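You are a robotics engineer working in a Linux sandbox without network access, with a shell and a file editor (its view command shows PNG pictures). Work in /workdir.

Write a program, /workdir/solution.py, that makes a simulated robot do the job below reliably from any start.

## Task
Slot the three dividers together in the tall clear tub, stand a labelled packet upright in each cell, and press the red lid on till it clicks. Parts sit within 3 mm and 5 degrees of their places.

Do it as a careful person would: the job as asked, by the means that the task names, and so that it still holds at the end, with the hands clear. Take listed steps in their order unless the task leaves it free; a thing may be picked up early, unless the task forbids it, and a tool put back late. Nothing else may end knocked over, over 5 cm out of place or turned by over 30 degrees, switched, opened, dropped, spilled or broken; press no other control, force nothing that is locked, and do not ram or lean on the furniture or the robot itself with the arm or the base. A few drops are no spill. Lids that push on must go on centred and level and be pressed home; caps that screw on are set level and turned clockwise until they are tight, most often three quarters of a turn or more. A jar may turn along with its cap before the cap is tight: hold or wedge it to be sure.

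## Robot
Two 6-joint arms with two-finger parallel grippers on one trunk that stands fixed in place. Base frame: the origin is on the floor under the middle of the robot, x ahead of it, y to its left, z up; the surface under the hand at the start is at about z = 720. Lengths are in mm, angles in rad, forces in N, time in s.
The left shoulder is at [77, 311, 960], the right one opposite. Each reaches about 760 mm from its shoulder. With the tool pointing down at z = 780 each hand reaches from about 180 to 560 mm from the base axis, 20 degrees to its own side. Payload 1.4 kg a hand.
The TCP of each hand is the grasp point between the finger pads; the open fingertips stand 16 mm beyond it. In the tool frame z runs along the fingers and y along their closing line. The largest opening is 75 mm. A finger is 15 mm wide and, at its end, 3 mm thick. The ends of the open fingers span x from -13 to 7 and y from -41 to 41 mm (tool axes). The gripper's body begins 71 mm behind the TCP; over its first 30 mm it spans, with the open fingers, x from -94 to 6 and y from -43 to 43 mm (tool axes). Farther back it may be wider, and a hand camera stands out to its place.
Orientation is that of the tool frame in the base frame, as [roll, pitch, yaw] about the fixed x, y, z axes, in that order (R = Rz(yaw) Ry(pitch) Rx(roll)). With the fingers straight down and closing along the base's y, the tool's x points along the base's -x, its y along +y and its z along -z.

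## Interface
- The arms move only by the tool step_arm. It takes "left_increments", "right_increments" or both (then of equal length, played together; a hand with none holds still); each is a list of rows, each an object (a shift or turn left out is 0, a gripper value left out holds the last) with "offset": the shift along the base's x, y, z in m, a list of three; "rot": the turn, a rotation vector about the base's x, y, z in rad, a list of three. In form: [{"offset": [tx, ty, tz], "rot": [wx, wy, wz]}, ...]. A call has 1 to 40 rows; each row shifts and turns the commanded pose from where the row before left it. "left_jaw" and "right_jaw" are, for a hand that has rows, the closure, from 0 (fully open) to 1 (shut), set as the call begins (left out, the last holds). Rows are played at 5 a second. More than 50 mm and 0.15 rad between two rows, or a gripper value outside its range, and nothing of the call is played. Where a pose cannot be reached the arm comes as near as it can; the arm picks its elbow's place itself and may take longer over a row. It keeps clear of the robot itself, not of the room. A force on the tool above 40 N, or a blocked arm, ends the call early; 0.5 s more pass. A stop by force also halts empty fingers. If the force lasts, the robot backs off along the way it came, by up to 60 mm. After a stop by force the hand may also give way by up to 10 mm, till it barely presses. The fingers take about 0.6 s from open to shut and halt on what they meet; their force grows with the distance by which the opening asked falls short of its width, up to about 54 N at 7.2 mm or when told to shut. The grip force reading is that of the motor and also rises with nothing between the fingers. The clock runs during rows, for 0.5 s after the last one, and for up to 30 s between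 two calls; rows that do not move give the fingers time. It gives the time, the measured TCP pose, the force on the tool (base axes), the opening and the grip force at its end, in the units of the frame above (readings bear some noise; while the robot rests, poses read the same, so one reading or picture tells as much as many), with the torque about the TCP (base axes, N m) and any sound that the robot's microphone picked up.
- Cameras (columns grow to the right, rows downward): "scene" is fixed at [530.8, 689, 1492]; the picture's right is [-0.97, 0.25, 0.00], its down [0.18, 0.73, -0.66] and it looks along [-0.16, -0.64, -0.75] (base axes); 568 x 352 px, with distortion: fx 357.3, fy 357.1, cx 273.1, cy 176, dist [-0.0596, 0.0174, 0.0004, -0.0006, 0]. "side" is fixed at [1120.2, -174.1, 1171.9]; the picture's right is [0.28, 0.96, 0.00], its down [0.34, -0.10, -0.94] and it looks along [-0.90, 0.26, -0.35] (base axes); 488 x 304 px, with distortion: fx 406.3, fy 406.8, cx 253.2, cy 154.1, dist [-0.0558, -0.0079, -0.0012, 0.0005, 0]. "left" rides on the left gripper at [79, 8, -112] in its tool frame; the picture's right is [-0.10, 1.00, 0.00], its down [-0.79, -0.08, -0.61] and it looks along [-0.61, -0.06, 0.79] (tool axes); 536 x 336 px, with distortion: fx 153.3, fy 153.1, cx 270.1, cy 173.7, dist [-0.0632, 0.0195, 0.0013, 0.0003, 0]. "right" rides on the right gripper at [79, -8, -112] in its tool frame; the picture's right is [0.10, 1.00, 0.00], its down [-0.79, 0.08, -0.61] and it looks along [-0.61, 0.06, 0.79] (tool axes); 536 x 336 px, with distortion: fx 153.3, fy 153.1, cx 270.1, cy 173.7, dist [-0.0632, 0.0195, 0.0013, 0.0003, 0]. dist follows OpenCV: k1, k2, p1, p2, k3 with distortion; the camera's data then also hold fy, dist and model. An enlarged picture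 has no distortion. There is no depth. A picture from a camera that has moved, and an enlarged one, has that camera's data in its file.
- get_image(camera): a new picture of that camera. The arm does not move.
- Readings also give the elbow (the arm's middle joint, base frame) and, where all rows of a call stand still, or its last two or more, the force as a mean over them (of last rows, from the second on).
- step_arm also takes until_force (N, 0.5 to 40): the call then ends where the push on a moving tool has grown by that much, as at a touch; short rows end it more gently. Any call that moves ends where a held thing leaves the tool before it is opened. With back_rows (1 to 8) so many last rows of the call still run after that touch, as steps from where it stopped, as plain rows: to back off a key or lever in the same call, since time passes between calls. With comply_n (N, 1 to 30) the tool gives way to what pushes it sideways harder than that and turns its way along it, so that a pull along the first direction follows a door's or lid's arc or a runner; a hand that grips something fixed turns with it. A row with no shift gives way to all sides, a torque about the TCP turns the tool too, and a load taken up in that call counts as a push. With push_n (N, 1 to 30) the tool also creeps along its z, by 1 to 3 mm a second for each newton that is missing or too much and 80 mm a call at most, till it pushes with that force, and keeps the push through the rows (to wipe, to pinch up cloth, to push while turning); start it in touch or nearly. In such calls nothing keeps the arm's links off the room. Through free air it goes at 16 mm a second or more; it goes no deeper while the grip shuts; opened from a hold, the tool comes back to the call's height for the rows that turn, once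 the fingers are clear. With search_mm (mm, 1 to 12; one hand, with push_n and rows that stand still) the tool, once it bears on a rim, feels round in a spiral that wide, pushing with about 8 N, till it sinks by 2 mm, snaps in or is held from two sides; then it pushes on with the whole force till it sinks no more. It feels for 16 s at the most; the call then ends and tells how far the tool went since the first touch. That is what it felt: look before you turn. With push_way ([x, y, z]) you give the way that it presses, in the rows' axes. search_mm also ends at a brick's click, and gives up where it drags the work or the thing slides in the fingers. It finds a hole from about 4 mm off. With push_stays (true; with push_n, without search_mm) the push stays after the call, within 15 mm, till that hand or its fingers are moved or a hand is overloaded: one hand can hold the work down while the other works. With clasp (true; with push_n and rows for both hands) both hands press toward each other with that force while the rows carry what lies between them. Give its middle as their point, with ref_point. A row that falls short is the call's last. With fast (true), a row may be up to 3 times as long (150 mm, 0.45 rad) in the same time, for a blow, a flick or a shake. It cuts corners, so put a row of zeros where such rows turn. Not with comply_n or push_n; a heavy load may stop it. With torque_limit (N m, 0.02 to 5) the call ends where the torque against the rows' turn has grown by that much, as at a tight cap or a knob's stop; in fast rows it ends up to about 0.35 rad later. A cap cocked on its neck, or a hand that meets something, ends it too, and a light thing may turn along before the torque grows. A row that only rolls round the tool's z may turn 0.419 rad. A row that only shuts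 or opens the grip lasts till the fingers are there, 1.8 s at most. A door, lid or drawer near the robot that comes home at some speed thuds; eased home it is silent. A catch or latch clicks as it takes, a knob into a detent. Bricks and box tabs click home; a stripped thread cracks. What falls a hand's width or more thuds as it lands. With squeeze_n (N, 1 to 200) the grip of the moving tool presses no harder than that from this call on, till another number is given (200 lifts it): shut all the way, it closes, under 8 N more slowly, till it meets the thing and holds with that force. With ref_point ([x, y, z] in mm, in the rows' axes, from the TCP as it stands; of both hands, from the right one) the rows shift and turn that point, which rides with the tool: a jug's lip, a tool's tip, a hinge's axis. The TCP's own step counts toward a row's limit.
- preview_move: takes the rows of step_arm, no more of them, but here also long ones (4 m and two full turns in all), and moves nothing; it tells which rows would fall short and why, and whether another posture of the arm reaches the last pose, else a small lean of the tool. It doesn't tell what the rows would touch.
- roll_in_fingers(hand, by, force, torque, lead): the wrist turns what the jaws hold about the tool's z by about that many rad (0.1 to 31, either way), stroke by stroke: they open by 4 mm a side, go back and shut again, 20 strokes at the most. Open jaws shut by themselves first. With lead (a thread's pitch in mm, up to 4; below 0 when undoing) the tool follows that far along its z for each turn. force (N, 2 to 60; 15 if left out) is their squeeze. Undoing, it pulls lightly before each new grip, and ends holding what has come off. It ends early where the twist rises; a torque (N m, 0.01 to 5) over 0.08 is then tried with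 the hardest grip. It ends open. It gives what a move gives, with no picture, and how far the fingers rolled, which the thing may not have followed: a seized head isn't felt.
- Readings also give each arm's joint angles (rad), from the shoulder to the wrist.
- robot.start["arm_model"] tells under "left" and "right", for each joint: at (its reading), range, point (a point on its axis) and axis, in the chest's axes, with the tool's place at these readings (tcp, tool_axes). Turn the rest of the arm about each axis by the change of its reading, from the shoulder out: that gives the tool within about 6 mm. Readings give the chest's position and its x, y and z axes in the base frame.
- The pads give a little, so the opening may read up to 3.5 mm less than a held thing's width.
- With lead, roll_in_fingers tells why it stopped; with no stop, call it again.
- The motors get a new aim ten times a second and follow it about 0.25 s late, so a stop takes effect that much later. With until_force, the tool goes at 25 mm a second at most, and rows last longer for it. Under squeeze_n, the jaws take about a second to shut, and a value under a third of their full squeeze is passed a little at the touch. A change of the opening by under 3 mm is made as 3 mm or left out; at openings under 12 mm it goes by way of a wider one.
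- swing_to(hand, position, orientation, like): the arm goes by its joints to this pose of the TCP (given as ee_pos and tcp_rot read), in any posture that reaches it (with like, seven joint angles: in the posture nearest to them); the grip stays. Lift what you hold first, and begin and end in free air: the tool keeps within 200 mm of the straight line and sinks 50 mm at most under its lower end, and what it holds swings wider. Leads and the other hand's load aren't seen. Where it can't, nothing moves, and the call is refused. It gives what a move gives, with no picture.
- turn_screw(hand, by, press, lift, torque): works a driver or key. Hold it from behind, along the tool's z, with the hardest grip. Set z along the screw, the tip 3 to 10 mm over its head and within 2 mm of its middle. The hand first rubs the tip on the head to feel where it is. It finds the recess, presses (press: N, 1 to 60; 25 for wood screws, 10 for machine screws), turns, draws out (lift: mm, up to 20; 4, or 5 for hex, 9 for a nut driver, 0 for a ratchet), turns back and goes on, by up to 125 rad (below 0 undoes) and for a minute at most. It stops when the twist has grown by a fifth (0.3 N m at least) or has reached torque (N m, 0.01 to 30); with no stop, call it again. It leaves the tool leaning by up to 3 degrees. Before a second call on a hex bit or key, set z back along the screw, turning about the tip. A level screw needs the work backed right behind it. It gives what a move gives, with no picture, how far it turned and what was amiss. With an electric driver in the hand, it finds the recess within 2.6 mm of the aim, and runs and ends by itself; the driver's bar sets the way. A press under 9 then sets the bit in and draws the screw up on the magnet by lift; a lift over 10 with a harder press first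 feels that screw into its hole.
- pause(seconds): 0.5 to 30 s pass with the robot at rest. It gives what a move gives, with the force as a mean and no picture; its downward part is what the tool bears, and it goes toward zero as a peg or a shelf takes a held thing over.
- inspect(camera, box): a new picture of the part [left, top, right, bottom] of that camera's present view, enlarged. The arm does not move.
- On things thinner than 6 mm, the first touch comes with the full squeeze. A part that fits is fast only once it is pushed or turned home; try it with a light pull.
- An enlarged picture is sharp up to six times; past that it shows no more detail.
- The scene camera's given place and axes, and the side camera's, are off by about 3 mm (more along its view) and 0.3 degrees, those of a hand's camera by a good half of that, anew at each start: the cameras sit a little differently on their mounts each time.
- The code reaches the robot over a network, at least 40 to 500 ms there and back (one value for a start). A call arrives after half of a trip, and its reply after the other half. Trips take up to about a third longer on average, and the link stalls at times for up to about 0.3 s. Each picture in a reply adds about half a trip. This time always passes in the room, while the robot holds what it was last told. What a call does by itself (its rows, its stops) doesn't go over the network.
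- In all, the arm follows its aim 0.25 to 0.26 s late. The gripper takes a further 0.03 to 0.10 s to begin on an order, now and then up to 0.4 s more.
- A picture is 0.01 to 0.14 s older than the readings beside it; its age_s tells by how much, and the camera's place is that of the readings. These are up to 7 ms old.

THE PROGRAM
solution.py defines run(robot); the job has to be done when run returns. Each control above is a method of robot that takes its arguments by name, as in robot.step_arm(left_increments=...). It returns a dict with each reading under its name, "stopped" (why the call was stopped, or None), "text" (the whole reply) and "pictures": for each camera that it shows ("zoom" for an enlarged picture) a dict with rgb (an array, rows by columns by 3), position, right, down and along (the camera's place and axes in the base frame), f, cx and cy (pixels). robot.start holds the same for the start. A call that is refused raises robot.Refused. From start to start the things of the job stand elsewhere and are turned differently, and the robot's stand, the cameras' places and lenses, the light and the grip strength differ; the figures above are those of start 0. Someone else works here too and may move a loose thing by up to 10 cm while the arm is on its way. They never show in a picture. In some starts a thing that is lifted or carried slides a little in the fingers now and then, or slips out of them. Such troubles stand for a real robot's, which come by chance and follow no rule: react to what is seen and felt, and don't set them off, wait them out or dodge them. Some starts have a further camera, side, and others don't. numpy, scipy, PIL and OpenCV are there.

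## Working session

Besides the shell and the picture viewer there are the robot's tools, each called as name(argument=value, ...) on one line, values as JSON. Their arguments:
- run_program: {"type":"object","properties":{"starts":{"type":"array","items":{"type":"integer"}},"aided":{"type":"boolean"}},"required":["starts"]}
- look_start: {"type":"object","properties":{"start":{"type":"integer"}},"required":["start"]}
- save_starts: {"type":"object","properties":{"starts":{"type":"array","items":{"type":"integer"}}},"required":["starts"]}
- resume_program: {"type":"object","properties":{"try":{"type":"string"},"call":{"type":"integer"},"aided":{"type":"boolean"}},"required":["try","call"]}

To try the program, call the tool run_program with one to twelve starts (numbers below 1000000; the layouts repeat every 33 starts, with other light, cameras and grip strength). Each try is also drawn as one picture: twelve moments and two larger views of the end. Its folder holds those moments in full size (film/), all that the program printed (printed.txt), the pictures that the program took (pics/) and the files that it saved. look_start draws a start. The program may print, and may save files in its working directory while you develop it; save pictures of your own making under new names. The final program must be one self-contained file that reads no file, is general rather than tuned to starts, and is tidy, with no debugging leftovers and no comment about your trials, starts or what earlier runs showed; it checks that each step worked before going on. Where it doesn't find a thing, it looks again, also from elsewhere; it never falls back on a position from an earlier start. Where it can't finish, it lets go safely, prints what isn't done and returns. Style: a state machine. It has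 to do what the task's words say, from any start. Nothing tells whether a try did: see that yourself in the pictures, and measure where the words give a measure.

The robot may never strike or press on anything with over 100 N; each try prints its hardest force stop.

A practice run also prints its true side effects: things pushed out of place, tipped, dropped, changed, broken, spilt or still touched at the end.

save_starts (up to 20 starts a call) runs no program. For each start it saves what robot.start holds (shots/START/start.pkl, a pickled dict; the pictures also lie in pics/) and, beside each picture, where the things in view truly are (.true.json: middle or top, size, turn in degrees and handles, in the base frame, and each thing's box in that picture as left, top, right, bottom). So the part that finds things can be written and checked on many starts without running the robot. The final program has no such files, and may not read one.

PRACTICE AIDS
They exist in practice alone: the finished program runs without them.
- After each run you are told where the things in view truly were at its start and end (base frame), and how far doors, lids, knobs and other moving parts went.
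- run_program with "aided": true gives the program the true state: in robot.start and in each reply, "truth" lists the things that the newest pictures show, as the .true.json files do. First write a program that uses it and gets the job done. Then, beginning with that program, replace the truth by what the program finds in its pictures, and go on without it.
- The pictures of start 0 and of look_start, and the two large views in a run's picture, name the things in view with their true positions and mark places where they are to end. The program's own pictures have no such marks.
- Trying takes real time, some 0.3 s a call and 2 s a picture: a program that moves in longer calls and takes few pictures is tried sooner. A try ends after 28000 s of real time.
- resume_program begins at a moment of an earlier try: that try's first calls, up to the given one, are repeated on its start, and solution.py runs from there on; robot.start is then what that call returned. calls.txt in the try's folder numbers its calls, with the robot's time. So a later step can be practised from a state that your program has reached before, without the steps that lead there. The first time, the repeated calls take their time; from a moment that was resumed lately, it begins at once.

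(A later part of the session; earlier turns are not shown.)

```bash
cd /workdir && wc -l src/*.py && cat src/a_base.py src/b_shapes.py
```

```text
   74 src/a_base.py
  159 src/b_shapes.py
  299 src/c_vision.py
   85 src/d_kin.py
  185 src/e_arm.py
  196 src/f_world.py
  181 src/g_plan.py
  383 src/h_job.py
 1562 total
import math
from collections import Counter, namedtuple
from functools import lru_cache
from itertools import product

import cv2
import numpy as np
from scipy.linalg import block_diag
from scipy.optimize import linear_sum_assignment
from scipy.spatial import ConvexHull
from scipy.spatial.transform import Rotation

# ---------------------------------------------------------------- rigid motions (mm, rad)

DEG = math.pi / 180


def rot(vector):
    return cv2.Rodrigues(np.array(vector, float))[0]


def rotvec(R):
    return Rotation.from_matrix(R).as_rotvec()


def pose(R, p):
    T = np.eye(4)
    T[:3, :3], T[:3, 3] = R, p
    return T


def shift(x=0.0, y=0.0, z=0.0):
    return pose(np.eye(3), (x, y, z))


def turn(x=0.0, y=0.0, z=0.0):
    return pose(rot((x, y, z)), (0, 0, 0))


def inv(T):
    return pose(T[:3, :3].T, -T[:3, :3].T @ T[:3, 3])


def apply(T, points):
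    return np.asarray(points, float) @ T[:3, :3].T + T[:3, 3]


def twist(T):
    return np.r_[rotvec(T[:3, :3]), T[:3, 3]]


def untwist(x):
    return pose(rot(x[:3]), x[3:])


def yaw_of(T):
    return math.atan2(T[1, 0], T[0, 0])


def tilt_of(T):
    return math.acos(np.clip(T[2, 2], -1, 1))


def upright(x, y, z, yaw):
    return shift(x, y, z) @ turn(z=yaw)


def norm(v):
    return np.linalg.norm(v, axis=-1)


def wrap(angle, period=2 * math.pi):
    return (angle + period / 2) % period - period / 2


# ---------------------------------------------------------------- shapes

class Solid:
    """A convex body, for sight lines and clearances."""

    def __init__(self, points):
        hull = ConvexHull(np.array(points, float))
        self.points = hull.points[hull.vertices]
        self.planes = np.unique(np.round(hull.equations, 5), axis=0)

    def gap(self, points):
        return (points @ self.planes[:, :3].T + self.planes[:, 3]).max(-1)


def hidden(solids, eye, points, margin):
    """Which points the solids, grown by margin, hide from the eye."""
    result = np.zeros(len(points), bool)
    for solid in solids:
        near = solid.planes[:, :3] @ eye + solid.planes[:, 3] - margin
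        rate = solid.planes[:, :3] @ (points - eye).T + 1e-9
        t = -near[:, None] / rate
        result |= np.where(rate < 0, t, 0).max(0).clip(0) < np.where(rate > 0, t, 1).min(0).clip(None, 1)
    return result


def box(x, y, z):
    return Solid(list(product(x, y, z)))


def loft(rings, step):
    """Edges of the body through rings of corners, each counter-clockwise as seen from the next.

    Each row is a short piece of edge: middle, half its run, and the normals of its two faces.
    """
    rings = np.array(rings, float)
    along = np.roll(rings, -1, 1) - rings
    sides = np.cross(along[:-1] + along[1:], np.diff(rings, axis=0))
    cap = np.cross(rings[0], np.roll(rings[0], -1, 0)).sum(0) * np.ones_like(rings[:1])
    faces = np.concatenate([-cap, sides, cap])
    faces /= norm(faces)[..., None]
    rows = []
    for k, i in product(range(len(rings)), range(rings.shape[1])):
        edges = [(along[k, i], faces[k, i], faces[k + 1, i])]
        if k + 1 < len(rings):
            run = rings[k + 1, i] - rings[k, i]
            if np.cross(faces[k + 1, i - 1], faces[k + 1, i]) @ run > 0:
                edges.append((run, faces[k + 1, i - 1], faces[k + 1, i]))
        for run, first, second in edges:
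            n = max(1, round(norm(run) / step))
            rows += [[rings[k, i] + run * (j + 0.5) / n, run / (2 * n), first, second] for j in range(n)]
    return np.array(rows)


def rounded(length, width, radius, z):
    angles = np.arange(4)[:, None] * math.pi / 2 + np.linspace(0, math.pi / 2, 4)
    signs = np.array([[1, 1], [-1, 1], [-1, -1], [1, -1]])
    return [(sx * (length / 2 - radius) + radius * math.cos(a), sy * (width / 2 - radius) + radius * math.sin(a), z)
            for (sx, sy), arc in zip(signs, angles) for a in arc]


def plate(outline, thickness, step):
    """Edges of an upright plate whose (x, z) outline runs counter-clockwise."""
    return loft([[(x, y, z) for x, z in outline] for y in (thickness / 2, -thickness / 2)], step)


def moved(T, edges):
    edges = edges @ T[:3, :3].T
    edges[:, 0] += T[:3, 3]
    return edges


def centred(length, width, top, bottom=0):
    return box((-length / 2, length / 2), (-width / 2, width / 2), (bottom, top))


def walls(length, width, top):
    """Points all over the upright sides of a box."""
    ring = [(x, s * width / 2) for s in (-1, 1) for x in np.linspace(-length / 2, length / 2, 2 + length // 6)]
    ring += [(s * length / 2, y) for s in (-1, 1) for y in np.linspace(-width / 2, width / 2, 2 + width // 6)[1:-1]]
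    return np.array([(x, y, z) for x, y in ring for z in np.arange(top, max(0, top - 60), -18)])


class Shape:
    """A part: its edges, the colour channel in which it outshines its ground, what it hides, and its skin.

    Its origin is the middle of its foot and x its length; half a turn about z leaves it the same.
    """

    def __init__(self, name, size, edges, channel, contrast, opaque, skin):
        self.name, (self.length, self.width, self.height) = name, size
        self.edges, self.channel, self.contrast = np.concatenate(edges), channel, contrast
        self.bulk, self.opaque, self.skin = centred(*size), opaque, np.concatenate(skin)


TABLE = 720
FLOOR, RIB_TOP, RIM, CHANNEL, REST_TOP = 4.3, 79, 99.7, 19.5, 29
HALF_TURNS = np.array([np.eye(4), turn(z=math.pi)])


def tub_shape():
    edges, ribs = [loft([rounded(142, 116, 5.7, 0), rounded(146, 120, 7.7, 3.7), rounded(146, 120, 7.7, RIM)], 7)], []
    section = [(2.3, FLOOR), (5.2, FLOOR), (5.2, RIB_TOP), (2.3, RIB_TOP - 5)]
    rib = plate(section, 5, 7)
    channels = [shift(y=54.5)] + [shift(67.5, y) @ turn(z=math.pi / 2) for y in (-CHANNEL, CHANNEL)]
    for side, channel, cheek in product(HALF_TURNS, channels, HALF_TURNS):
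        T = side @ channel @ cheek
        edges.append(moved(T, rib[rib[:, 0, 2] > FLOOR + 1]))
        ribs.append(Solid(apply(T, [(x, y, z) for x, z in section for y in (-2.5, 2.5)])))
    return Shape("tub", (146, 120, 100), edges, "pale", 8, ribs, [walls(142, 116, RIM)] + [r.points for r in ribs])


def divider_shape(name, length, lower_slots, upper_slots):
    def side(slots):
        notch = [(-4, 0), (-2.1, 3), (-2.1, 32), (2.1, 32), (2.1, 3), (4, 0)]
        return ([(3 - length / 2, 0)] + [(s + x, z) for s in slots for x, z in notch]
                + [(length / 2 - 3, 0), (length / 2, 3)])

    outline = side(lower_slots) + [(-x, 64 - z) for x, z in side(upper_slots)]
    return Shape(name, (length, 3, 64), [plate(outline, 3, 6)], "pale", 20,
                 [Solid([(x, y, z) for x, z in outline for y in (-1.5, 1.5)])], [walls(length, 3, 64)])


def packet_shape(fullness):
    corners = np.array([(-17.3, -9.5, 49.5), (17.3, -9.5, 49.5), (17.3, -2.7, 67.6), (-17.3, -2.7, 67.6)])
    label = loft(np.array([corners + (0, 0.02, 0), corners]) * (1, fullness, 1), 4)
    section = (9, 0), (12, 20), (11.5, 38), (9.5, 49.5), (1.1, 72)
    pouch = Solid([(x, s * y, z) for x in (-26, 26) for s in (-fullness, fullness) for y, z in section])
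    return Shape("packet", (58, 25, 88), [moved(T, label) for T in HALF_TURNS], "yellow", 25,
                 [pouch, centred(52, 1, 84, 50)], [walls(58, 3, 88), walls(58, 25, 50)])


def lid_shape():
    slab = [rounded(153.7, 127.7, 10.7, 0), rounded(153.7, 127.7, 10.7, 11), rounded(151.5, 125.5, 9.6, 12.1)]
    return Shape("lid", (154, 128, 32), [loft(slab, 7)], "red", 15,
                 [Solid(np.concatenate(slab)), centred(70, 14, 32)], [walls(154, 128, 12), walls(70, 14, 32)])


TUB, PACKET, PINCHED_PACKET, LID = tub_shape(), packet_shape(1), packet_shape(0.9), lid_shape()
SHORT = divider_shape("short divider", 112, [], [-CHANNEL, CHANNEL])
LONG = divider_shape("long divider", 138, [0], [])
RACKED = [(SHORT, shift(z=14)), (LONG, shift(0, -28, 14)), (LONG, shift(0, 28, 14))]
SEATS = {SHORT: [upright(0, 0, FLOOR, math.pi / 2)],
         LONG: [shift(0, y, FLOOR) for y in (-CHANNEL, CHANNEL)],
         PACKET: [shift(x, y, FLOOR) for x in (-35.75, 35.75) for y in (-39, 0, 39)],
         LID: [shift(z=RIM - 8.6)]}
PLAY = {SHORT: (4, 4, 4, 9, 2.7, 2.7), LONG: (4, 4, 4, 9, 2.7, 2.7),
        PACKET: (4, 4, 4, 2.7, 2.7, 2.7), LID: (1.5, 1.5, 2, 4, 4, 4)}


def rest_shape(dividers):
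    """The wooden rest, known by the dividers (shape, pose) that stand in it."""
    wood = [centred(110, 80, 14)] + [box((-50, 50), (y - 8.3, y + 8.3), (14, REST_TOP)) for y in (-28, 0, 28)]
    return Shape("divider rest", (138, 80, 78), [LONG.edges[:0]] + [moved(T, shape.edges) for shape, T in dividers],
                 "pale", 20, wood + [Solid(apply(T, shape.opaque[0].points)) for shape, T in dividers],
                 [walls(110, 80, REST_TOP)])


REST = rest_shape([])
```

```bash
cd /workdir && cat src/c_vision.py
```

```text
# ---------------------------------------------------------------- what is believed of poses

def doubt(spread, pivot=(0, 0, 0)):
    """Covariance of a pose that may turn about pivot and shift by spread (deg, mm, in its own axes)."""
    root = np.diag(np.repeat(spread, 6 // len(spread)) * np.repeat([DEG, 1], 3))
    root[3:, :3] = np.cross(pivot, root[:3, :3]).T
    return root @ root.T


class Belief:
    """One Gaussian over the errors of all things, cameras and arms."""

    def __init__(self):
        self.mean, self.covariance, self.anchors = np.zeros(0), np.zeros((0, 0)), {}

    def extend(self, covariance):
        span = slice(len(self.mean), len(self.mean) + len(covariance))
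        self.mean = np.r_[self.mean, np.zeros(len(covariance))]
        self.covariance = block_diag(self.covariance, covariance)
        return span

    def fade(self, span, keep, fresh):
        self.mean[span] *= keep
        self.covariance[span] *= keep
        self.covariance[:, span] *= keep
        self.covariance[span, span] += fresh

    def confine(self, H, sigma):
        """Takes in that H times the errors is within about sigma of its mean."""
        shared = H @ self.covariance
        self.covariance -= shared.T @ np.linalg.solve(shared @ H.T + np.diag(np.square(sigma)), shared)

    def save(self):
        return self.mean.copy(), self.covariance.copy(), dict(self.anchors)

    def restore(self, saved):
        self.mean, self.covariance, self.anchors = (part.copy() for part in saved)


class Frame:
    """An uncertain pose that rides on a parent frame, or on the robot's base."""

    basis = np.eye(6)

    def __init__(self, belief, T, spread, parent=None):
        self.belief, self.span = belief, belief.extend(np.zeros((6, 6)))
        self.put(T, doubt(spread), parent)

    def put(self, local, covariance, parent=None):
        self.belief.anchors[self] = parent, local
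        self.belief.fade(self.span, 0, covariance)

    def loosen(self, covariance):
        self.belief.fade(self.span, 1, covariance)

    @property
    def parent(self):
        return self.belief.anchors[self][0]

    @property
    def local(self):
        return self.belief.anchors[self][1] @ untwist(self.belief.mean[self.span])

    @property
    def T(self):
        return self.parent.T @ self.local if self.parent else self.local


def motion(frame, into):
    """The matrix that turns a change of the belief into the frame's twist, in the axes of into."""
    M = np.zeros((6, len(frame.belief.mean)))
    while frame:
        A = inv(into) @ frame.T
        spin, slide = A[:3, :3] @ frame.basis.reshape(2, 3, -1)
        M[:, frame.span] = np.r_[spin, slide + np.cross(A[:3, 3], spin.T).T]
        frame = frame.parent
    return M


# ---------------------------------------------------------------- outlines in pictures

def camera_pose(picture):
    axes = np.array([picture["right"], picture["down"], picture["along"]]).T
    return pose(Rotation.from_matrix(axes).as_matrix(), picture["position"])


class View:
    """An enlarged picture and the frame of the camera that took it."""

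    def __init__(self, picture, camera):
        self.rgb, self.camera = np.asarray(picture["rgb"]), camera
        self.last = np.array(self.rgb.shape[1::-1], np.float32) - 1
        self.f, self.centre = float(picture["f"]), np.array([picture["cx"], picture["cy"]], np.float32) - 0.5
        self.cache = {}

    def pixels(self, points):
        return points[..., :2] * (self.f / np.maximum(points[..., 2:], 1)) + self.centre

    def inside(self, pixels):
        within = (pixels > 3) & (pixels < self.last - 3)
        return within[..., 0] & within[..., 1]

    def drift(self, points, directions):
        """How far the points' pixels go along the directions for a twist in the camera's frame."""
        depth = points[:, 2:]
        push = np.c_[directions, -(directions * points[:, :2] / depth).sum(1)] * self.f / depth
        return np.c_[np.cross(points, push), push]

    def channel(self, name):
        if name not in self.cache:
            r, g, b = cv2.split(cv2.GaussianBlur(self.rgb.astype(np.float32), (0, 0), 0.7))
            self.cache[name] = {"pale": 0.45 * g + 0.55 * b, "red": r - np.maximum(g, b),
                                "yellow": np.minimum(r, g) - b}[name]
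        return self.cache[name]

    def sample(self, name, pixels):
        flat = pixels.reshape(len(pixels), -1, 2).astype(np.float32)
        values = cv2.remap(self.channel(name), flat, None, cv2.INTER_LINEAR, borderMode=cv2.BORDER_REPLICATE)
        return values.reshape(pixels.shape[:-1])

    def responses(self, shape, reach):
        """For 24 directions, how clearly (of 127) the shape's channel falls that way near each pixel."""
        key = shape.channel, shape.contrast, reach
        if key in self.cache:
            return self.cache[key]
        if reach:
            disc = cv2.getStructuringElement(cv2.MORPH_ELLIPSE, (2 * reach + 1,) * 2)
            maps = [cv2.dilate(m, disc) for m in self.responses(shape, 0).view(np.uint8)]
            maps = [cv2.blur(m, (2 * reach - 1,) * 2).view(np.int8) - cv2.blur(m, (61, 61)).view(np.int8) for m in maps]
        else:
            y, x = np.mgrid[-5:6, -5:6]
            maps = []
            for a in np.arange(12) * math.pi / 12:
                across, along = x * math.cos(a) + y * math.sin(a), y * math.cos(a) - x * math.sin(a)
                kernel = -across * np.exp(-across ** 2 / 1.6 - along ** 2 / 40)
                kernel[np.abs(kernel) < 0.15] = 0
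                maps.append(cv2.filter2D(self.channel(shape.channel), -1, kernel / kernel.clip(0).sum()))
            maps = np.array(maps + [-m for m in maps])
            maps = 127 * (maps / shape.contrast).clip(0, 1) * (maps > 0.8 * maps.max(0))
        self.cache[key] = maps = np.array(maps, np.int8)
        maps[:, [0, -1]] = maps[:, :, [0, -1]] = 0
        return maps

    def score(self, shape, columns, rows, run, normal, reach):
        """How much of an outline lies near edges, beyond chance, for each of many sets of its pixels."""
        maps = self.responses(shape, reach)
        way = np.round(np.arctan2(normal[:, 1], normal[:, 0]) / (math.pi / 12)).astype(np.int32) % 24
        u, v = ((p + 0.5).clip(0, last).astype(np.int32) for p, last in zip((columns, rows), self.last))
        return maps.take((way * maps.shape[1] + v) * maps.shape[2] + u) @ (worth(run) / 127).astype(np.float32)


CHANCE = 0.25


def worth(run):
    return (norm(run) / 4).clip(0, 1)


class Sighting:
    """A thing in a view. Screens are (solids, frame) that may stand in the way."""

    def __init__(self, view, thing, screens=()):
        self.view, self.thing, self.screens = view, thing, list(screens)
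        self.shape, self.unhidden = thing.form, thing.form.edges
        self.length = self.matched = 0.0

    def cull(self):
        """Keeps the pieces of edge that nothing hides."""
        shape, eye, T = self.shape, self.view.camera.T[:3, 3], self.thing.T
        keep = np.ones(len(shape.edges), bool)
        for solids, frame in [(shape.opaque, self.thing)] + self.screens:
            S = inv(frame.T)
            keep &= ~hidden(solids, apply(S, eye), apply(S @ T, shape.edges[:, 0]), -0.3 if frame is self.thing else 1)
        self.unhidden = shape.edges[keep]

    def outline(self, most=None):
        """The pieces of outline in sight: place before the camera, pixel, half run and outward normal."""
        view, T = self.view, inv(self.view.camera.T) @ self.thing.T
        facing = np.einsum("nfk,nk->nf", self.unhidden[:, 2:], self.unhidden[:, 0] - inv(T)[:3, 3])
        edges = self.unhidden[facing[:, 0] * facing[:, 1] < 0]
        middle, half, first, second = moved(T, edges[::1 + len(edges) // most] if most else edges).transpose(1, 0, 2)
        pixel = view.pixels(middle)
        run = (view.pixels(middle + half) - view.pixels(middle - half)) / 2
        normal = run[:, ::-1] * [1, -1] / (norm(run)[:, None] + 1e-9)
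        normal *= np.sign(((view.pixels(middle + 0.1 * (first + second)) - pixel) * normal).sum(1))[:, None]
        keep = (middle[:, 2] > 15) & (norm(run) > 0.4)
        return middle[keep], pixel[keep], run[keep], normal[keep]

    def motion(self):
        C = self.view.camera.T
        return motion(self.thing, C) - motion(self.view.camera, C)

    def measure(self, reach):
        """Looks across the outline for edges: drift, offset (px) and weight of each piece."""
        outline = self.outline()
        place, pixel, run, normal = (part[self.view.inside(outline[1])] for part in outline)
        self.length, self.matched = worth(run).sum(), 0.0
        if not len(place):
            return np.zeros((0, 6)), np.zeros(0), np.zeros(0)
        steps = np.arange(-math.ceil(2 * reach) - 2, math.ceil(2 * reach) + 2.1, 0.5)
        grid = (pixel[:, None, None] + steps[:, None, None] * normal[:, None, None]
                + np.linspace(-0.85, 0.85, 7)[:, None] * run[:, None, None])
        profile = self.view.sample(self.shape.channel, grid)
        falls = profile[:, :-4] - profile[:, 4:]
        fall, steps = falls.mean(2) - 0.5 * falls.std(2), steps[3:-3]
        before, here, after = fall[:, :-2], fall[:, 1:-1], fall[:, 2:]
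        clear = np.where((here >= before) & (here > after), here.clip(0) / self.shape.contrast, 0) ** 2
        clear = clear / (clear + 0.3)
        best = np.arange(len(place)), (clear * np.exp(-0.5 * (steps / reach) ** 2)).argmax(1)
        bend = np.minimum(before[best] - 2 * here[best] + after[best], -1e-6)
        offset = steps[best[1]] + (0.25 * (before[best] - after[best]) / bend).clip(-0.25, 0.25)
        weight = worth(run) * clear[best]
        self.matched = weight @ np.exp(-0.5 * (offset / 1.5) ** 2)
        return self.view.drift(place, normal), offset, weight / (1 + (offset / reach) ** 2) ** 2


def support(sightings):
    """The share of the outlines that was found on edges."""
    return sum(s.matched for s in sightings) / (sum(s.length for s in sightings) + 3)


def merit(sightings):
    return sum(s.matched - CHANCE * s.length for s in sightings)


def fit(belief, sightings, start=0.0, reaches=(6, 4, 3, 2, 1.5, 1.2)):
    """Updates the belief so that the outlines lie on edges; returns its squared surprise at that."""
    if not sightings:
        return 0.0
    prior, P = belief.mean, belief.covariance
    belief.mean = prior + start
    for s in sightings:
        s.cull()
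    motions = [s.motion() for s in sightings]
    values, vectors = np.linalg.eigh(np.concatenate(motions) @ P @ np.concatenate(motions).T)
    root = P @ np.concatenate(motions).T @ (vectors[:, values > 1e-10] / np.sqrt(values[values > 1e-10]))
    for reach in reaches:
        drifts, offsets, weights = zip(*(s.measure(reach) for s in sightings))
        J = np.concatenate([d @ (M @ root) for d, M in zip(drifts, motions)])
        offset = np.concatenate([o + d @ (M @ (belief.mean - prior)) for o, d, M in zip(offsets, drifts, motions)])
        w = weight = np.concatenate(weights) / max(1.0, reach / 2) ** 2
        for _ in range(4):
            remaining = np.linalg.inv(np.eye(J.shape[1]) + (J.T * w) @ J)
            step = remaining @ (J.T @ (w * offset))
            w = weight / (1 + ((offset - J @ step) / (0.5 * reach)) ** 2)
        belief.mean = prior + root @ step
    belief.covariance = P - root @ (np.eye(len(step)) - remaining) @ root.T
    for s in sightings:
        s.measure(reaches[-1])
    return step @ step


def guesses(belief, sightings, count=3):
    """Changes of the belief, drawn from its own spread, that bring the outlines nearest to edges."""
    values, vectors = np.linalg.eigh(belief.covariance)
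    root, tests = vectors * np.sqrt(values.clip(0)), []
    for s in sightings:
        s.cull()
        place, pixel, run, normal = s.outline(90)
        if len(place):
            drift = np.stack([s.view.drift(place, np.tile(axis, (len(place), 1))) for axis in np.eye(2)], 1)
            tests.append((s, pixel, run, normal, drift @ (s.motion() @ root)))
    if not tests:
        return []
    stacked = np.concatenate([test[-1] for test in tests])
    _, strength, ways = np.linalg.svd(stacked.reshape(-1, len(root)) / math.sqrt(len(stacked)), full_matrices=False)
    ways, strength = ways[strength > 0.7], strength[strength > 0.7]
    if norm(strength) < 2:
        return []
    random, best, scale = np.random.default_rng(0), np.zeros((1, len(ways))), 1.3
    for draws in (int(np.clip(20 * strength @ strength, 1500, 20000)), 60, 60):
        tried = (best + scale * random.normal(size=(draws, *best.shape))).reshape(-1, len(ways)).astype(np.float32)
        reach, total = int(np.clip(scale * norm(strength) / 8, 1, 3)) * 2, -0.05 * (tried ** 2).sum(1)
        for s, pixel, run, normal, drift in tests:
            moves = tried @ np.ascontiguousarray((drift @ ways.T).transpose(1, 2, 0), np.float32)
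            total += s.view.score(s.shape, *(moves + pixel.T[:, None].astype(np.float32)), run, normal, reach)
        best, scale = distinct(tried[np.argsort(-total)], strength, 0.3 * scale * norm(strength), 25), scale / 2.5
    return distinct(best, strength, 4, count) @ ways @ root.T


def distinct(rows, scale, apart, count):
    """The first rows that lie that far apart."""
    kept = []
    while len(rows) and len(kept) < count:
        kept.append(rows[0])
        rows = rows[norm((rows - rows[0]) * scale) > apart]
    return np.array(kept)


def match(belief, sightings):
    """Fits the outlines from several beginnings and keeps the best fit."""
    prior, results = belief.save(), []
    for start in [0.0, *guesses(belief, sightings)]:
        surprise = fit(belief, sightings, start)
        results.append((merit(sightings) - 0.1 * surprise, belief.mean - prior[0]))
        belief.restore(prior)
    return fit(belief, sightings, max(results, key=lambda result: result[0])[1], (2, 1.5, 1.2))
```

```bash
cd /workdir && cat src/d_kin.py src/e_arm.py
```

```text
# ---------------------------------------------------------------- arm geometry

JOINTS = [0, 1, 3, 4, 5, 6]
DOWN = pose(np.diag([-1.0, 1.0, -1.0]), (0, 0, 0))
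TIPS = np.array([(-8.0, 0, 16), (7, 0, 16)])
HAND_MIDDLE = (-44, 0, -120)
MOST_EASE = 7 * DEG


class Linkage:
    """Forward and inverse kinematics of one arm, from the robot's own description."""

    def __init__(self, model, chest):
        self.zero = np.array(model["at"])[JOINTS]
        self.low, self.high = np.array(model["range"])[JOINTS].T
        self.points = p = np.array(model["point"])[JOINTS] + chest
        self.axes = np.array(model["axis"])[JOINTS]
        self.axes /= norm(self.axes)[:, None]
        self.tool = pose(Rotation.from_matrix(np.array(model["tool_axes"]).T).as_matrix(), model["tcp"] + chest)
        self.sense = round(self.axes[0, 2])
        self.base = np.r_[p[0, :2], p[1, 2]]
        self.shoulder, self.upper, self.fore = norm(p[1] - self.base), norm(p[2] - p[1]), norm(p[3] - p[2])
        self.straight = self.zero[2] - math.acos((p[2] - p[1]) @ (p[3] - p[2]) / (self.upper * self.fore))
        wrist = p[4] + self.axes[4] * ((p[5] - p[4]) @ self.axes[4])
        self.neck, self.wrist = norm(wrist - p[3]), apply(inv(self.tool), wrist)
        self.low[2] = self.straight + 0.28

    def forward(self, q):
        """The tool's pose, and each joint's axis and a point on it."""
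        T, axes, points = np.eye(4), [], []
        for axis, point, angle in zip(self.axes, self.points, q - self.zero):
            axes.append(T[:3, :3] @ axis)
            points.append(apply(T, point))
            R = rot(axis * angle)
            T = T @ pose(R, point - R @ point)
        return T @ self.tool, np.array(axes), np.array(points)

    def inverse(self, T):
        """Joint angles for poses (..., 4, 4); out of reach, the elbow comes out bent backward."""
        x, z = T[..., :3, 0], T[..., :3, 2]
        w = T[..., :3, :3] @ self.wrist + T[..., :3, 3] - self.base
        bearing = np.arctan2(w[..., 1], w[..., 0])
        c, s = np.cos(bearing), np.sin(bearing)
        dip = np.arctan2(z[..., 0] * c + z[..., 1] * s, z[..., 2]) % (2 * math.pi)
        out, up = norm(w[..., :2]) - self.shoulder - self.neck * np.sin(dip), w[..., 2] - self.neck * np.cos(dip)
        cosine = (out ** 2 + up ** 2 - self.upper ** 2 - self.fore ** 2) / (2 * self.upper * self.fore)
        bend = np.arccos(np.clip(cosine, -1, 1))
        lift = np.arctan2(out, up) - np.arctan2(self.fore * np.sin(bend), self.upper + self.fore * np.cos(bend))
        elbow = bend + self.straight
        sway = math.pi / 2 - self.sense * np.arcsin(np.clip(z[..., 1] * c - z[..., 0] * s, -1, 1))
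        inward = np.stack([c * np.cos(dip), s * np.cos(dip), -np.sin(dip)], -1)
        roll = self.sense * np.arctan2((np.cross(inward, x) * z).sum(-1), (inward * x).sum(-1))
        return np.stack([self.sense * bearing, lift, elbow - np.maximum(cosine - 1, 0), dip - lift - elbow,
                         sway, roll], -1)

    def leaned(self, tools, pivots, angle):
        """Tool poses tipped toward the shoulder about points below them, which shortens the reach."""
        out = pivots - self.base
        axis = np.stack([out[..., 1], -out[..., 0], 0 * out[..., 2]], -1) / norm(out[..., :2])[..., None]
        T = np.tile(np.eye(4), axis.shape[:-1] + (1, 1))
        T[..., :3, :3] = Rotation.from_rotvec(angle * axis.reshape(-1, 3)).as_matrix().reshape(T[..., :3, :3].shape)
        T[..., :3, 3] = pivots - (T[..., :3, :3] @ pivots[..., None])[..., 0]
        return T @ tools


def read_pose(reply, side):
    return pose(Rotation.from_euler("xyz", reply[side + "_tcp_rot"]).as_matrix(), reply[side + "_ee_pos"])


def line(start, end, stride, swing):
    """Poses from start (left out) to end, at most stride mm and swing rad apart."""
    travel, angle = end[:3, 3] - start[:3, 3], rotvec(end[:3, :3] @ start[:3, :3].T)
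    n = max(1, math.ceil(norm(travel) / stride), math.ceil(norm(angle) / swing))
    return np.array([pose(rot(angle * k / n) @ start[:3, :3], start[:3, 3] + travel * k / n) for k in range(1, n + 1)])


@lru_cache(None)
def gripper(opening):
    """The hand's solids in the tool frame; the last two are its camera and that camera's stalk."""
    sections = [(16, -8, 3), (0, -22, 7), (-22, -40, 13.5), (-36, -55, 20), (-48, -93, 25), (-58, -93, 25)]
    fingers = [Solid([(x, s * (opening / 2 + y), z) for z, back, thick in part for x in (back, 7) for y in (0, thick)])
               for s in (-1, 1) for part in (sections[:4], sections[3:])]
    return fingers + [box((-94, 7), (-45, 45), (-85, -58)), box((-74, -14), (-30, 30), (-200, -85)),
                      box((-14, 80), (-14, 14), (-127, -117)), box((75, 103), (-22, 22), (-138, -106))]


# ---------------------------------------------------------------- moving a soft arm

class Stopped(Exception):
    """A move ended early."""


class Arm:
    """One arm, and the frame of its tool as it truly stands.

    The readings are off by the base's place, joint offsets, the wrist's sag, the first joint's slack and a
    rest that changes with posture; the belief learns these from the hand's camera. Each joint is aimed ahead of its
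    goal by what its friction holds it back.
    """

    REST_DOUBT = np.diag(np.square([0.1, 0.06, 0.06, 0.12, 0.12, 0.12])) * DEG ** 2
    LEADS = np.array([[-6.5, -28, -19, -14, -11, -9], [6.5, 22, 13, 11.5, 11, 9]]) * 1e-3
    STIFFNESS = np.repeat([80e3, 12e3], 3)

    def __init__(self, robot, side, belief, both):
        self.robot, self.side, self.belief, self.both = robot, side, belief, both
        self.link = Linkage(robot.start["arm_model"][side], np.round(robot.start["chest position"]))
        self.parent = Frame(belief, np.eye(4), (0, 0))
        self.parent.loosen(doubt((1, 1, 0, 10, 10, 6), self.link.base))
        fixed = belief.extend(np.diag(np.square([0.6, 0.5, 0.6, 2.5, 2.5, 2.5, 0.1, 0.1, 0.04])) * DEG ** 2)
        belief.mean[fixed][6:] = np.array([0.54, 0.56, -0.19]) * DEG
        self.rest = belief.extend(self.REST_DOUBT)
        self.span = slice(fixed.start, self.rest.stop)
        self.slack, self.gap, self.reply, self.known = 0.0, 75.0, robot.start, (None,)
        self.command, self.learnt, self.sounds = read_pose(robot.start, side), np.zeros((2, 6)), ""
        out = np.sign(self.link.base[1])
        self.post = shift(290, 360 * out, 1020) @ turn(z=-60 * DEG * out) @ turn(y=-30 * DEG) @ DOWN
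        for x, y, z in (400, 80, 800), (450, 280, 780), (300, 280, 950):
            self.q = self.link.inverse(shift(x, y * out, z) @ DOWN)
            belief.confine(motion(self, self.T)[3:], (4, 5, 3))
        self.q = self.link.inverse(self.command)

    def joints(self, tools):
        return self.link.inverse(inv(self.parent.T) @ tools)

    def tool(self, q):
        return self.parent.T @ self.link.forward(q)[0]

    def room(self, tools):
        """How far each joint is from its nearer end at these poses, both truly and as it is read."""
        q = np.array([self.link.inverse(tools) - (0, 0, 0.12, 0, 0, 0), self.joints(tools) - self.error(self.q)])
        return np.minimum(q - self.link.low, self.link.high - q).min(0)

    def error_terms(self, q, slack):
        T, axes, points = self.link.forward(q)
        terms = np.c_[np.eye(6), np.zeros((6, 3)), np.eye(6)]
        terms[[3, 4], [6, 7]] = -0.012 * np.cross(axes[3:5], apply(T, HAND_MIDDLE) - points[3:5])[:, 2]
        terms[0, 8] = slack
        return terms

    def error(self, q, slack=0.0):
        return self.error_terms(q, slack) @ self.belief.mean[self.span]

    def angles(self):
        return self.q + self.error(self.q, self.slack)

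    def posture(self):
        """The believed pose of the tool, the basis of its errors, and the places of the joints."""
        errors = self.belief.mean[self.span]
        key = self.q.tobytes(), errors.tobytes()
        if key != self.known[0]:
            terms = self.error_terms(self.q, self.slack)
            T, axes, points = self.link.forward(self.q + terms @ errors)
            twists = np.c_[axes @ T[:3, :3], np.cross(axes, T[:3, 3] - points) @ T[:3, :3]]
            self.known = key, T, twists.T @ terms, points
        return self.known[1:]

    @property
    def T(self):
        return self.parent.T @ self.posture()[0]

    @property
    def basis(self):
        return self.posture()[1]

    def limbs(self):
        joints, cube = apply(self.parent.T, self.posture()[2]), np.array(list(product((-36, 36), repeat=3)))
        motor = joints[4] + 70 * np.sign(joints[4] - self.link.base) * np.abs(self.link.forward(self.q)[1][4])
        return [Solid(np.r_[a + cube, b + cube]) for a, b in zip(joints[:5], [*joints[1:5], motor])]

    def note(self, reply):
        """Takes in new readings; an idle arm creeps, too."""
        q = (self.link.inverse(read_pose(reply, self.side)) + np.array(reply[self.side + "_joint angles"])[JOINTS]) / 2
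        keep = math.exp(-0.02 - norm(q - self.q) / 0.5)
        self.belief.fade(self.rest, keep, (1 - keep ** 2) * self.REST_DOUBT)
        self.learnt = math.sqrt(keep) * self.learnt.clip(-0.02, 0.02)
        self.slack, self.q = float(np.clip(self.slack + (q - self.q)[0] / 0.0035, -1, 1)), q
        self.reply, self.gap = reply, reply[self.side + "_finger_gap"]

    def call(self, rows, **options):
        reply = self.robot.step_arm(**{self.side + "_increments": rows}, **options)
        self.sounds += reply.get("heard", "")
        for arm in self.both:
            arm.note(reply)
        if reply["stopped"]:
            self.command = read_pose(reply, self.side)
            raise Stopped

    def play(self, aims):
        """Sends joint aims as rows of tool steps, rounded as the robot takes them."""
        rows = []
        for aim in aims:
            for T in line(self.command, self.link.forward(aim)[0], 45, 0.14):
                R, p = self.command[:3, :3], self.command[:3, 3]
                offset, swing = np.round([(T[:3, 3] - p) / 1000, rotvec(T[:3, :3] @ R.T)], 4)
                self.command = pose(rot(swing) @ R, p + 1000 * offset)
                rows.append({"offset": offset.tolist(), "rot": swing.tolist()})
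        for first in range(0, len(rows), 40):
            self.call(rows[first:first + 40])

    def leads(self, q):
        """How far ahead each joint must be aimed to go back and forth; the shoulder's friction grows with reach."""
        lever = norm((apply(self.link.forward(q)[0], HAND_MIDDLE) - self.link.base)[:2])
        return self.LEADS * (1, (lever + 50) / 500, 1, 1, 1, 1) + self.learnt

    def follow(self, goals, learn=0.0):
        """Leads the joints through true angles; in free air it may learn from what they miss the last by."""
        ways = np.diff([self.angles(), *goals], axis=0)
        ways = np.sign(ways) * (np.abs(ways) * len(goals) > 0.001)
        readings = [goal - self.error(goal, way[0] or self.slack) for goal, way in zip(goals, ways)]
        readings = np.clip(readings, self.link.low, self.link.high - 0.02)
        aims = [q + (self.leads(q) * [1 - way, 1 + way]).mean(0) for q, way in zip([self.q, *readings], [ways[0], *ways])]
        self.play(aims + aims[-1:] * 2)
        short = (readings[-1] - self.q).clip(-0.01, 0.01)
        self.learnt += learn * short * (0.75 * np.abs(ways[-1]) + np.outer((-0.25, 0.25), ways[-1]))

    def eased(self, tool, points):
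        """A tool pose, leaning about points (tool frame) where the elbow or the wrist would be near its end."""
        leans = np.array([self.link.leaned(tool, apply(tool, points).mean(0), a) for a in np.linspace(0, MOST_EASE, 29)])
        return leans[self.room(leans)[:, 2:4].min(1).clip(None, 0.04).argmax()]

    def slide(self, tool, points=TIPS, stride=10, gently=0):
        """Goes in a straight line, the first mm of it gently: the wrist trails the more, the faster it goes."""
        poses = line(self.T, tool, 2, 0.01)
        self.follow([self.joints(self.eased(T, points)) for k, T in enumerate(poses)
                     if 2 * k < gently or (len(poses) - 1 - k) % (stride // 2) == 0])

    def travel(self, tool, load, floor):
        """Swings to a pose, with the hand and the load's corners (tool frame) kept above floor."""
        corners = np.concatenate([load] + [solid.points for solid in gripper(round(self.gap))])
        start, end = self.angles(), self.joints(tool)
        steps, path = 2 + int(np.abs(end - start) @ (1.5, 1.5, 1, 1, 1, 0.7) / 0.14), []
        for k in range(1, steps):
            q = start + (end - start) * (k - 0.5) / (steps - 1)
            while apply(self.tool(q), corners)[:, 2].min() < floor + min(22, 10 * k, 10 * (steps - k)):
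                q[1] -= 0.005
            path.append(q)
        self.follow(path + [end], learn=0.15)

    def miss(self, tool, points):
        """How far points (tool frame) are at most from where the pose would put them: sideways and upward."""
        apart = apply(self.T, points) - apply(self.eased(tool, points), points)
        return norm(apart[:, :2]).max(), apart[:, 2].max()

    def settle(self, tool, points, within=1.0, leeway=4.0):
        """Nudges as few joints as will bring points (tool frame) over their places, at about their height."""
        goal = self.joints(self.eased(tool, points))
        for _ in range(5):
            aside, above = self.miss(tool, points)
            if aside < within and abs(above) < leeway:
                break
            T, axes, centres = self.link.forward(self.angles())
            J = np.c_[70 * axes, np.cross(axes, apply(T, points).mean(0) - centres) * (1, 1, within / leeway)].T
            wanted = J @ (goal - self.angles())
            steps = np.linalg.pinv(J * np.array(list(product((0, 1), repeat=6)))[1:, None]) @ wanted
            scatter = (np.abs(steps) > 1e-9) * (0.0012 + 0.1 * np.abs(steps)) * norm(J.T)
            self.follow([self.angles() + steps[np.hypot(norm(steps @ J.T - wanted), norm(scatter)).argmin()]], learn=0.5)

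    def bear_down(self, force):
        """Winds up the joints' springs till the fingertips push straight down that hard, and unwinds them."""
        T, axes, centres = self.link.forward(self.angles())
        bends = -force * np.cross(axes, apply(T, TIPS.mean(0)) - centres)[:, 2] / self.STIFFNESS
        bends += bends.clip(*self.leads(self.q))
        ramp = np.linspace(0, 1, 11)
        self.play(self.q + np.outer(np.r_[ramp, np.ones(6), ramp[::-1], 0], bends))

    def jaws(self, opening, squeeze=30):
        self.call([{"offset": [0, 0, 0]}] * (3 if opening else 7),
                  **{self.side + "_jaw": 1 - opening / 75}, squeeze_n=squeeze)
```

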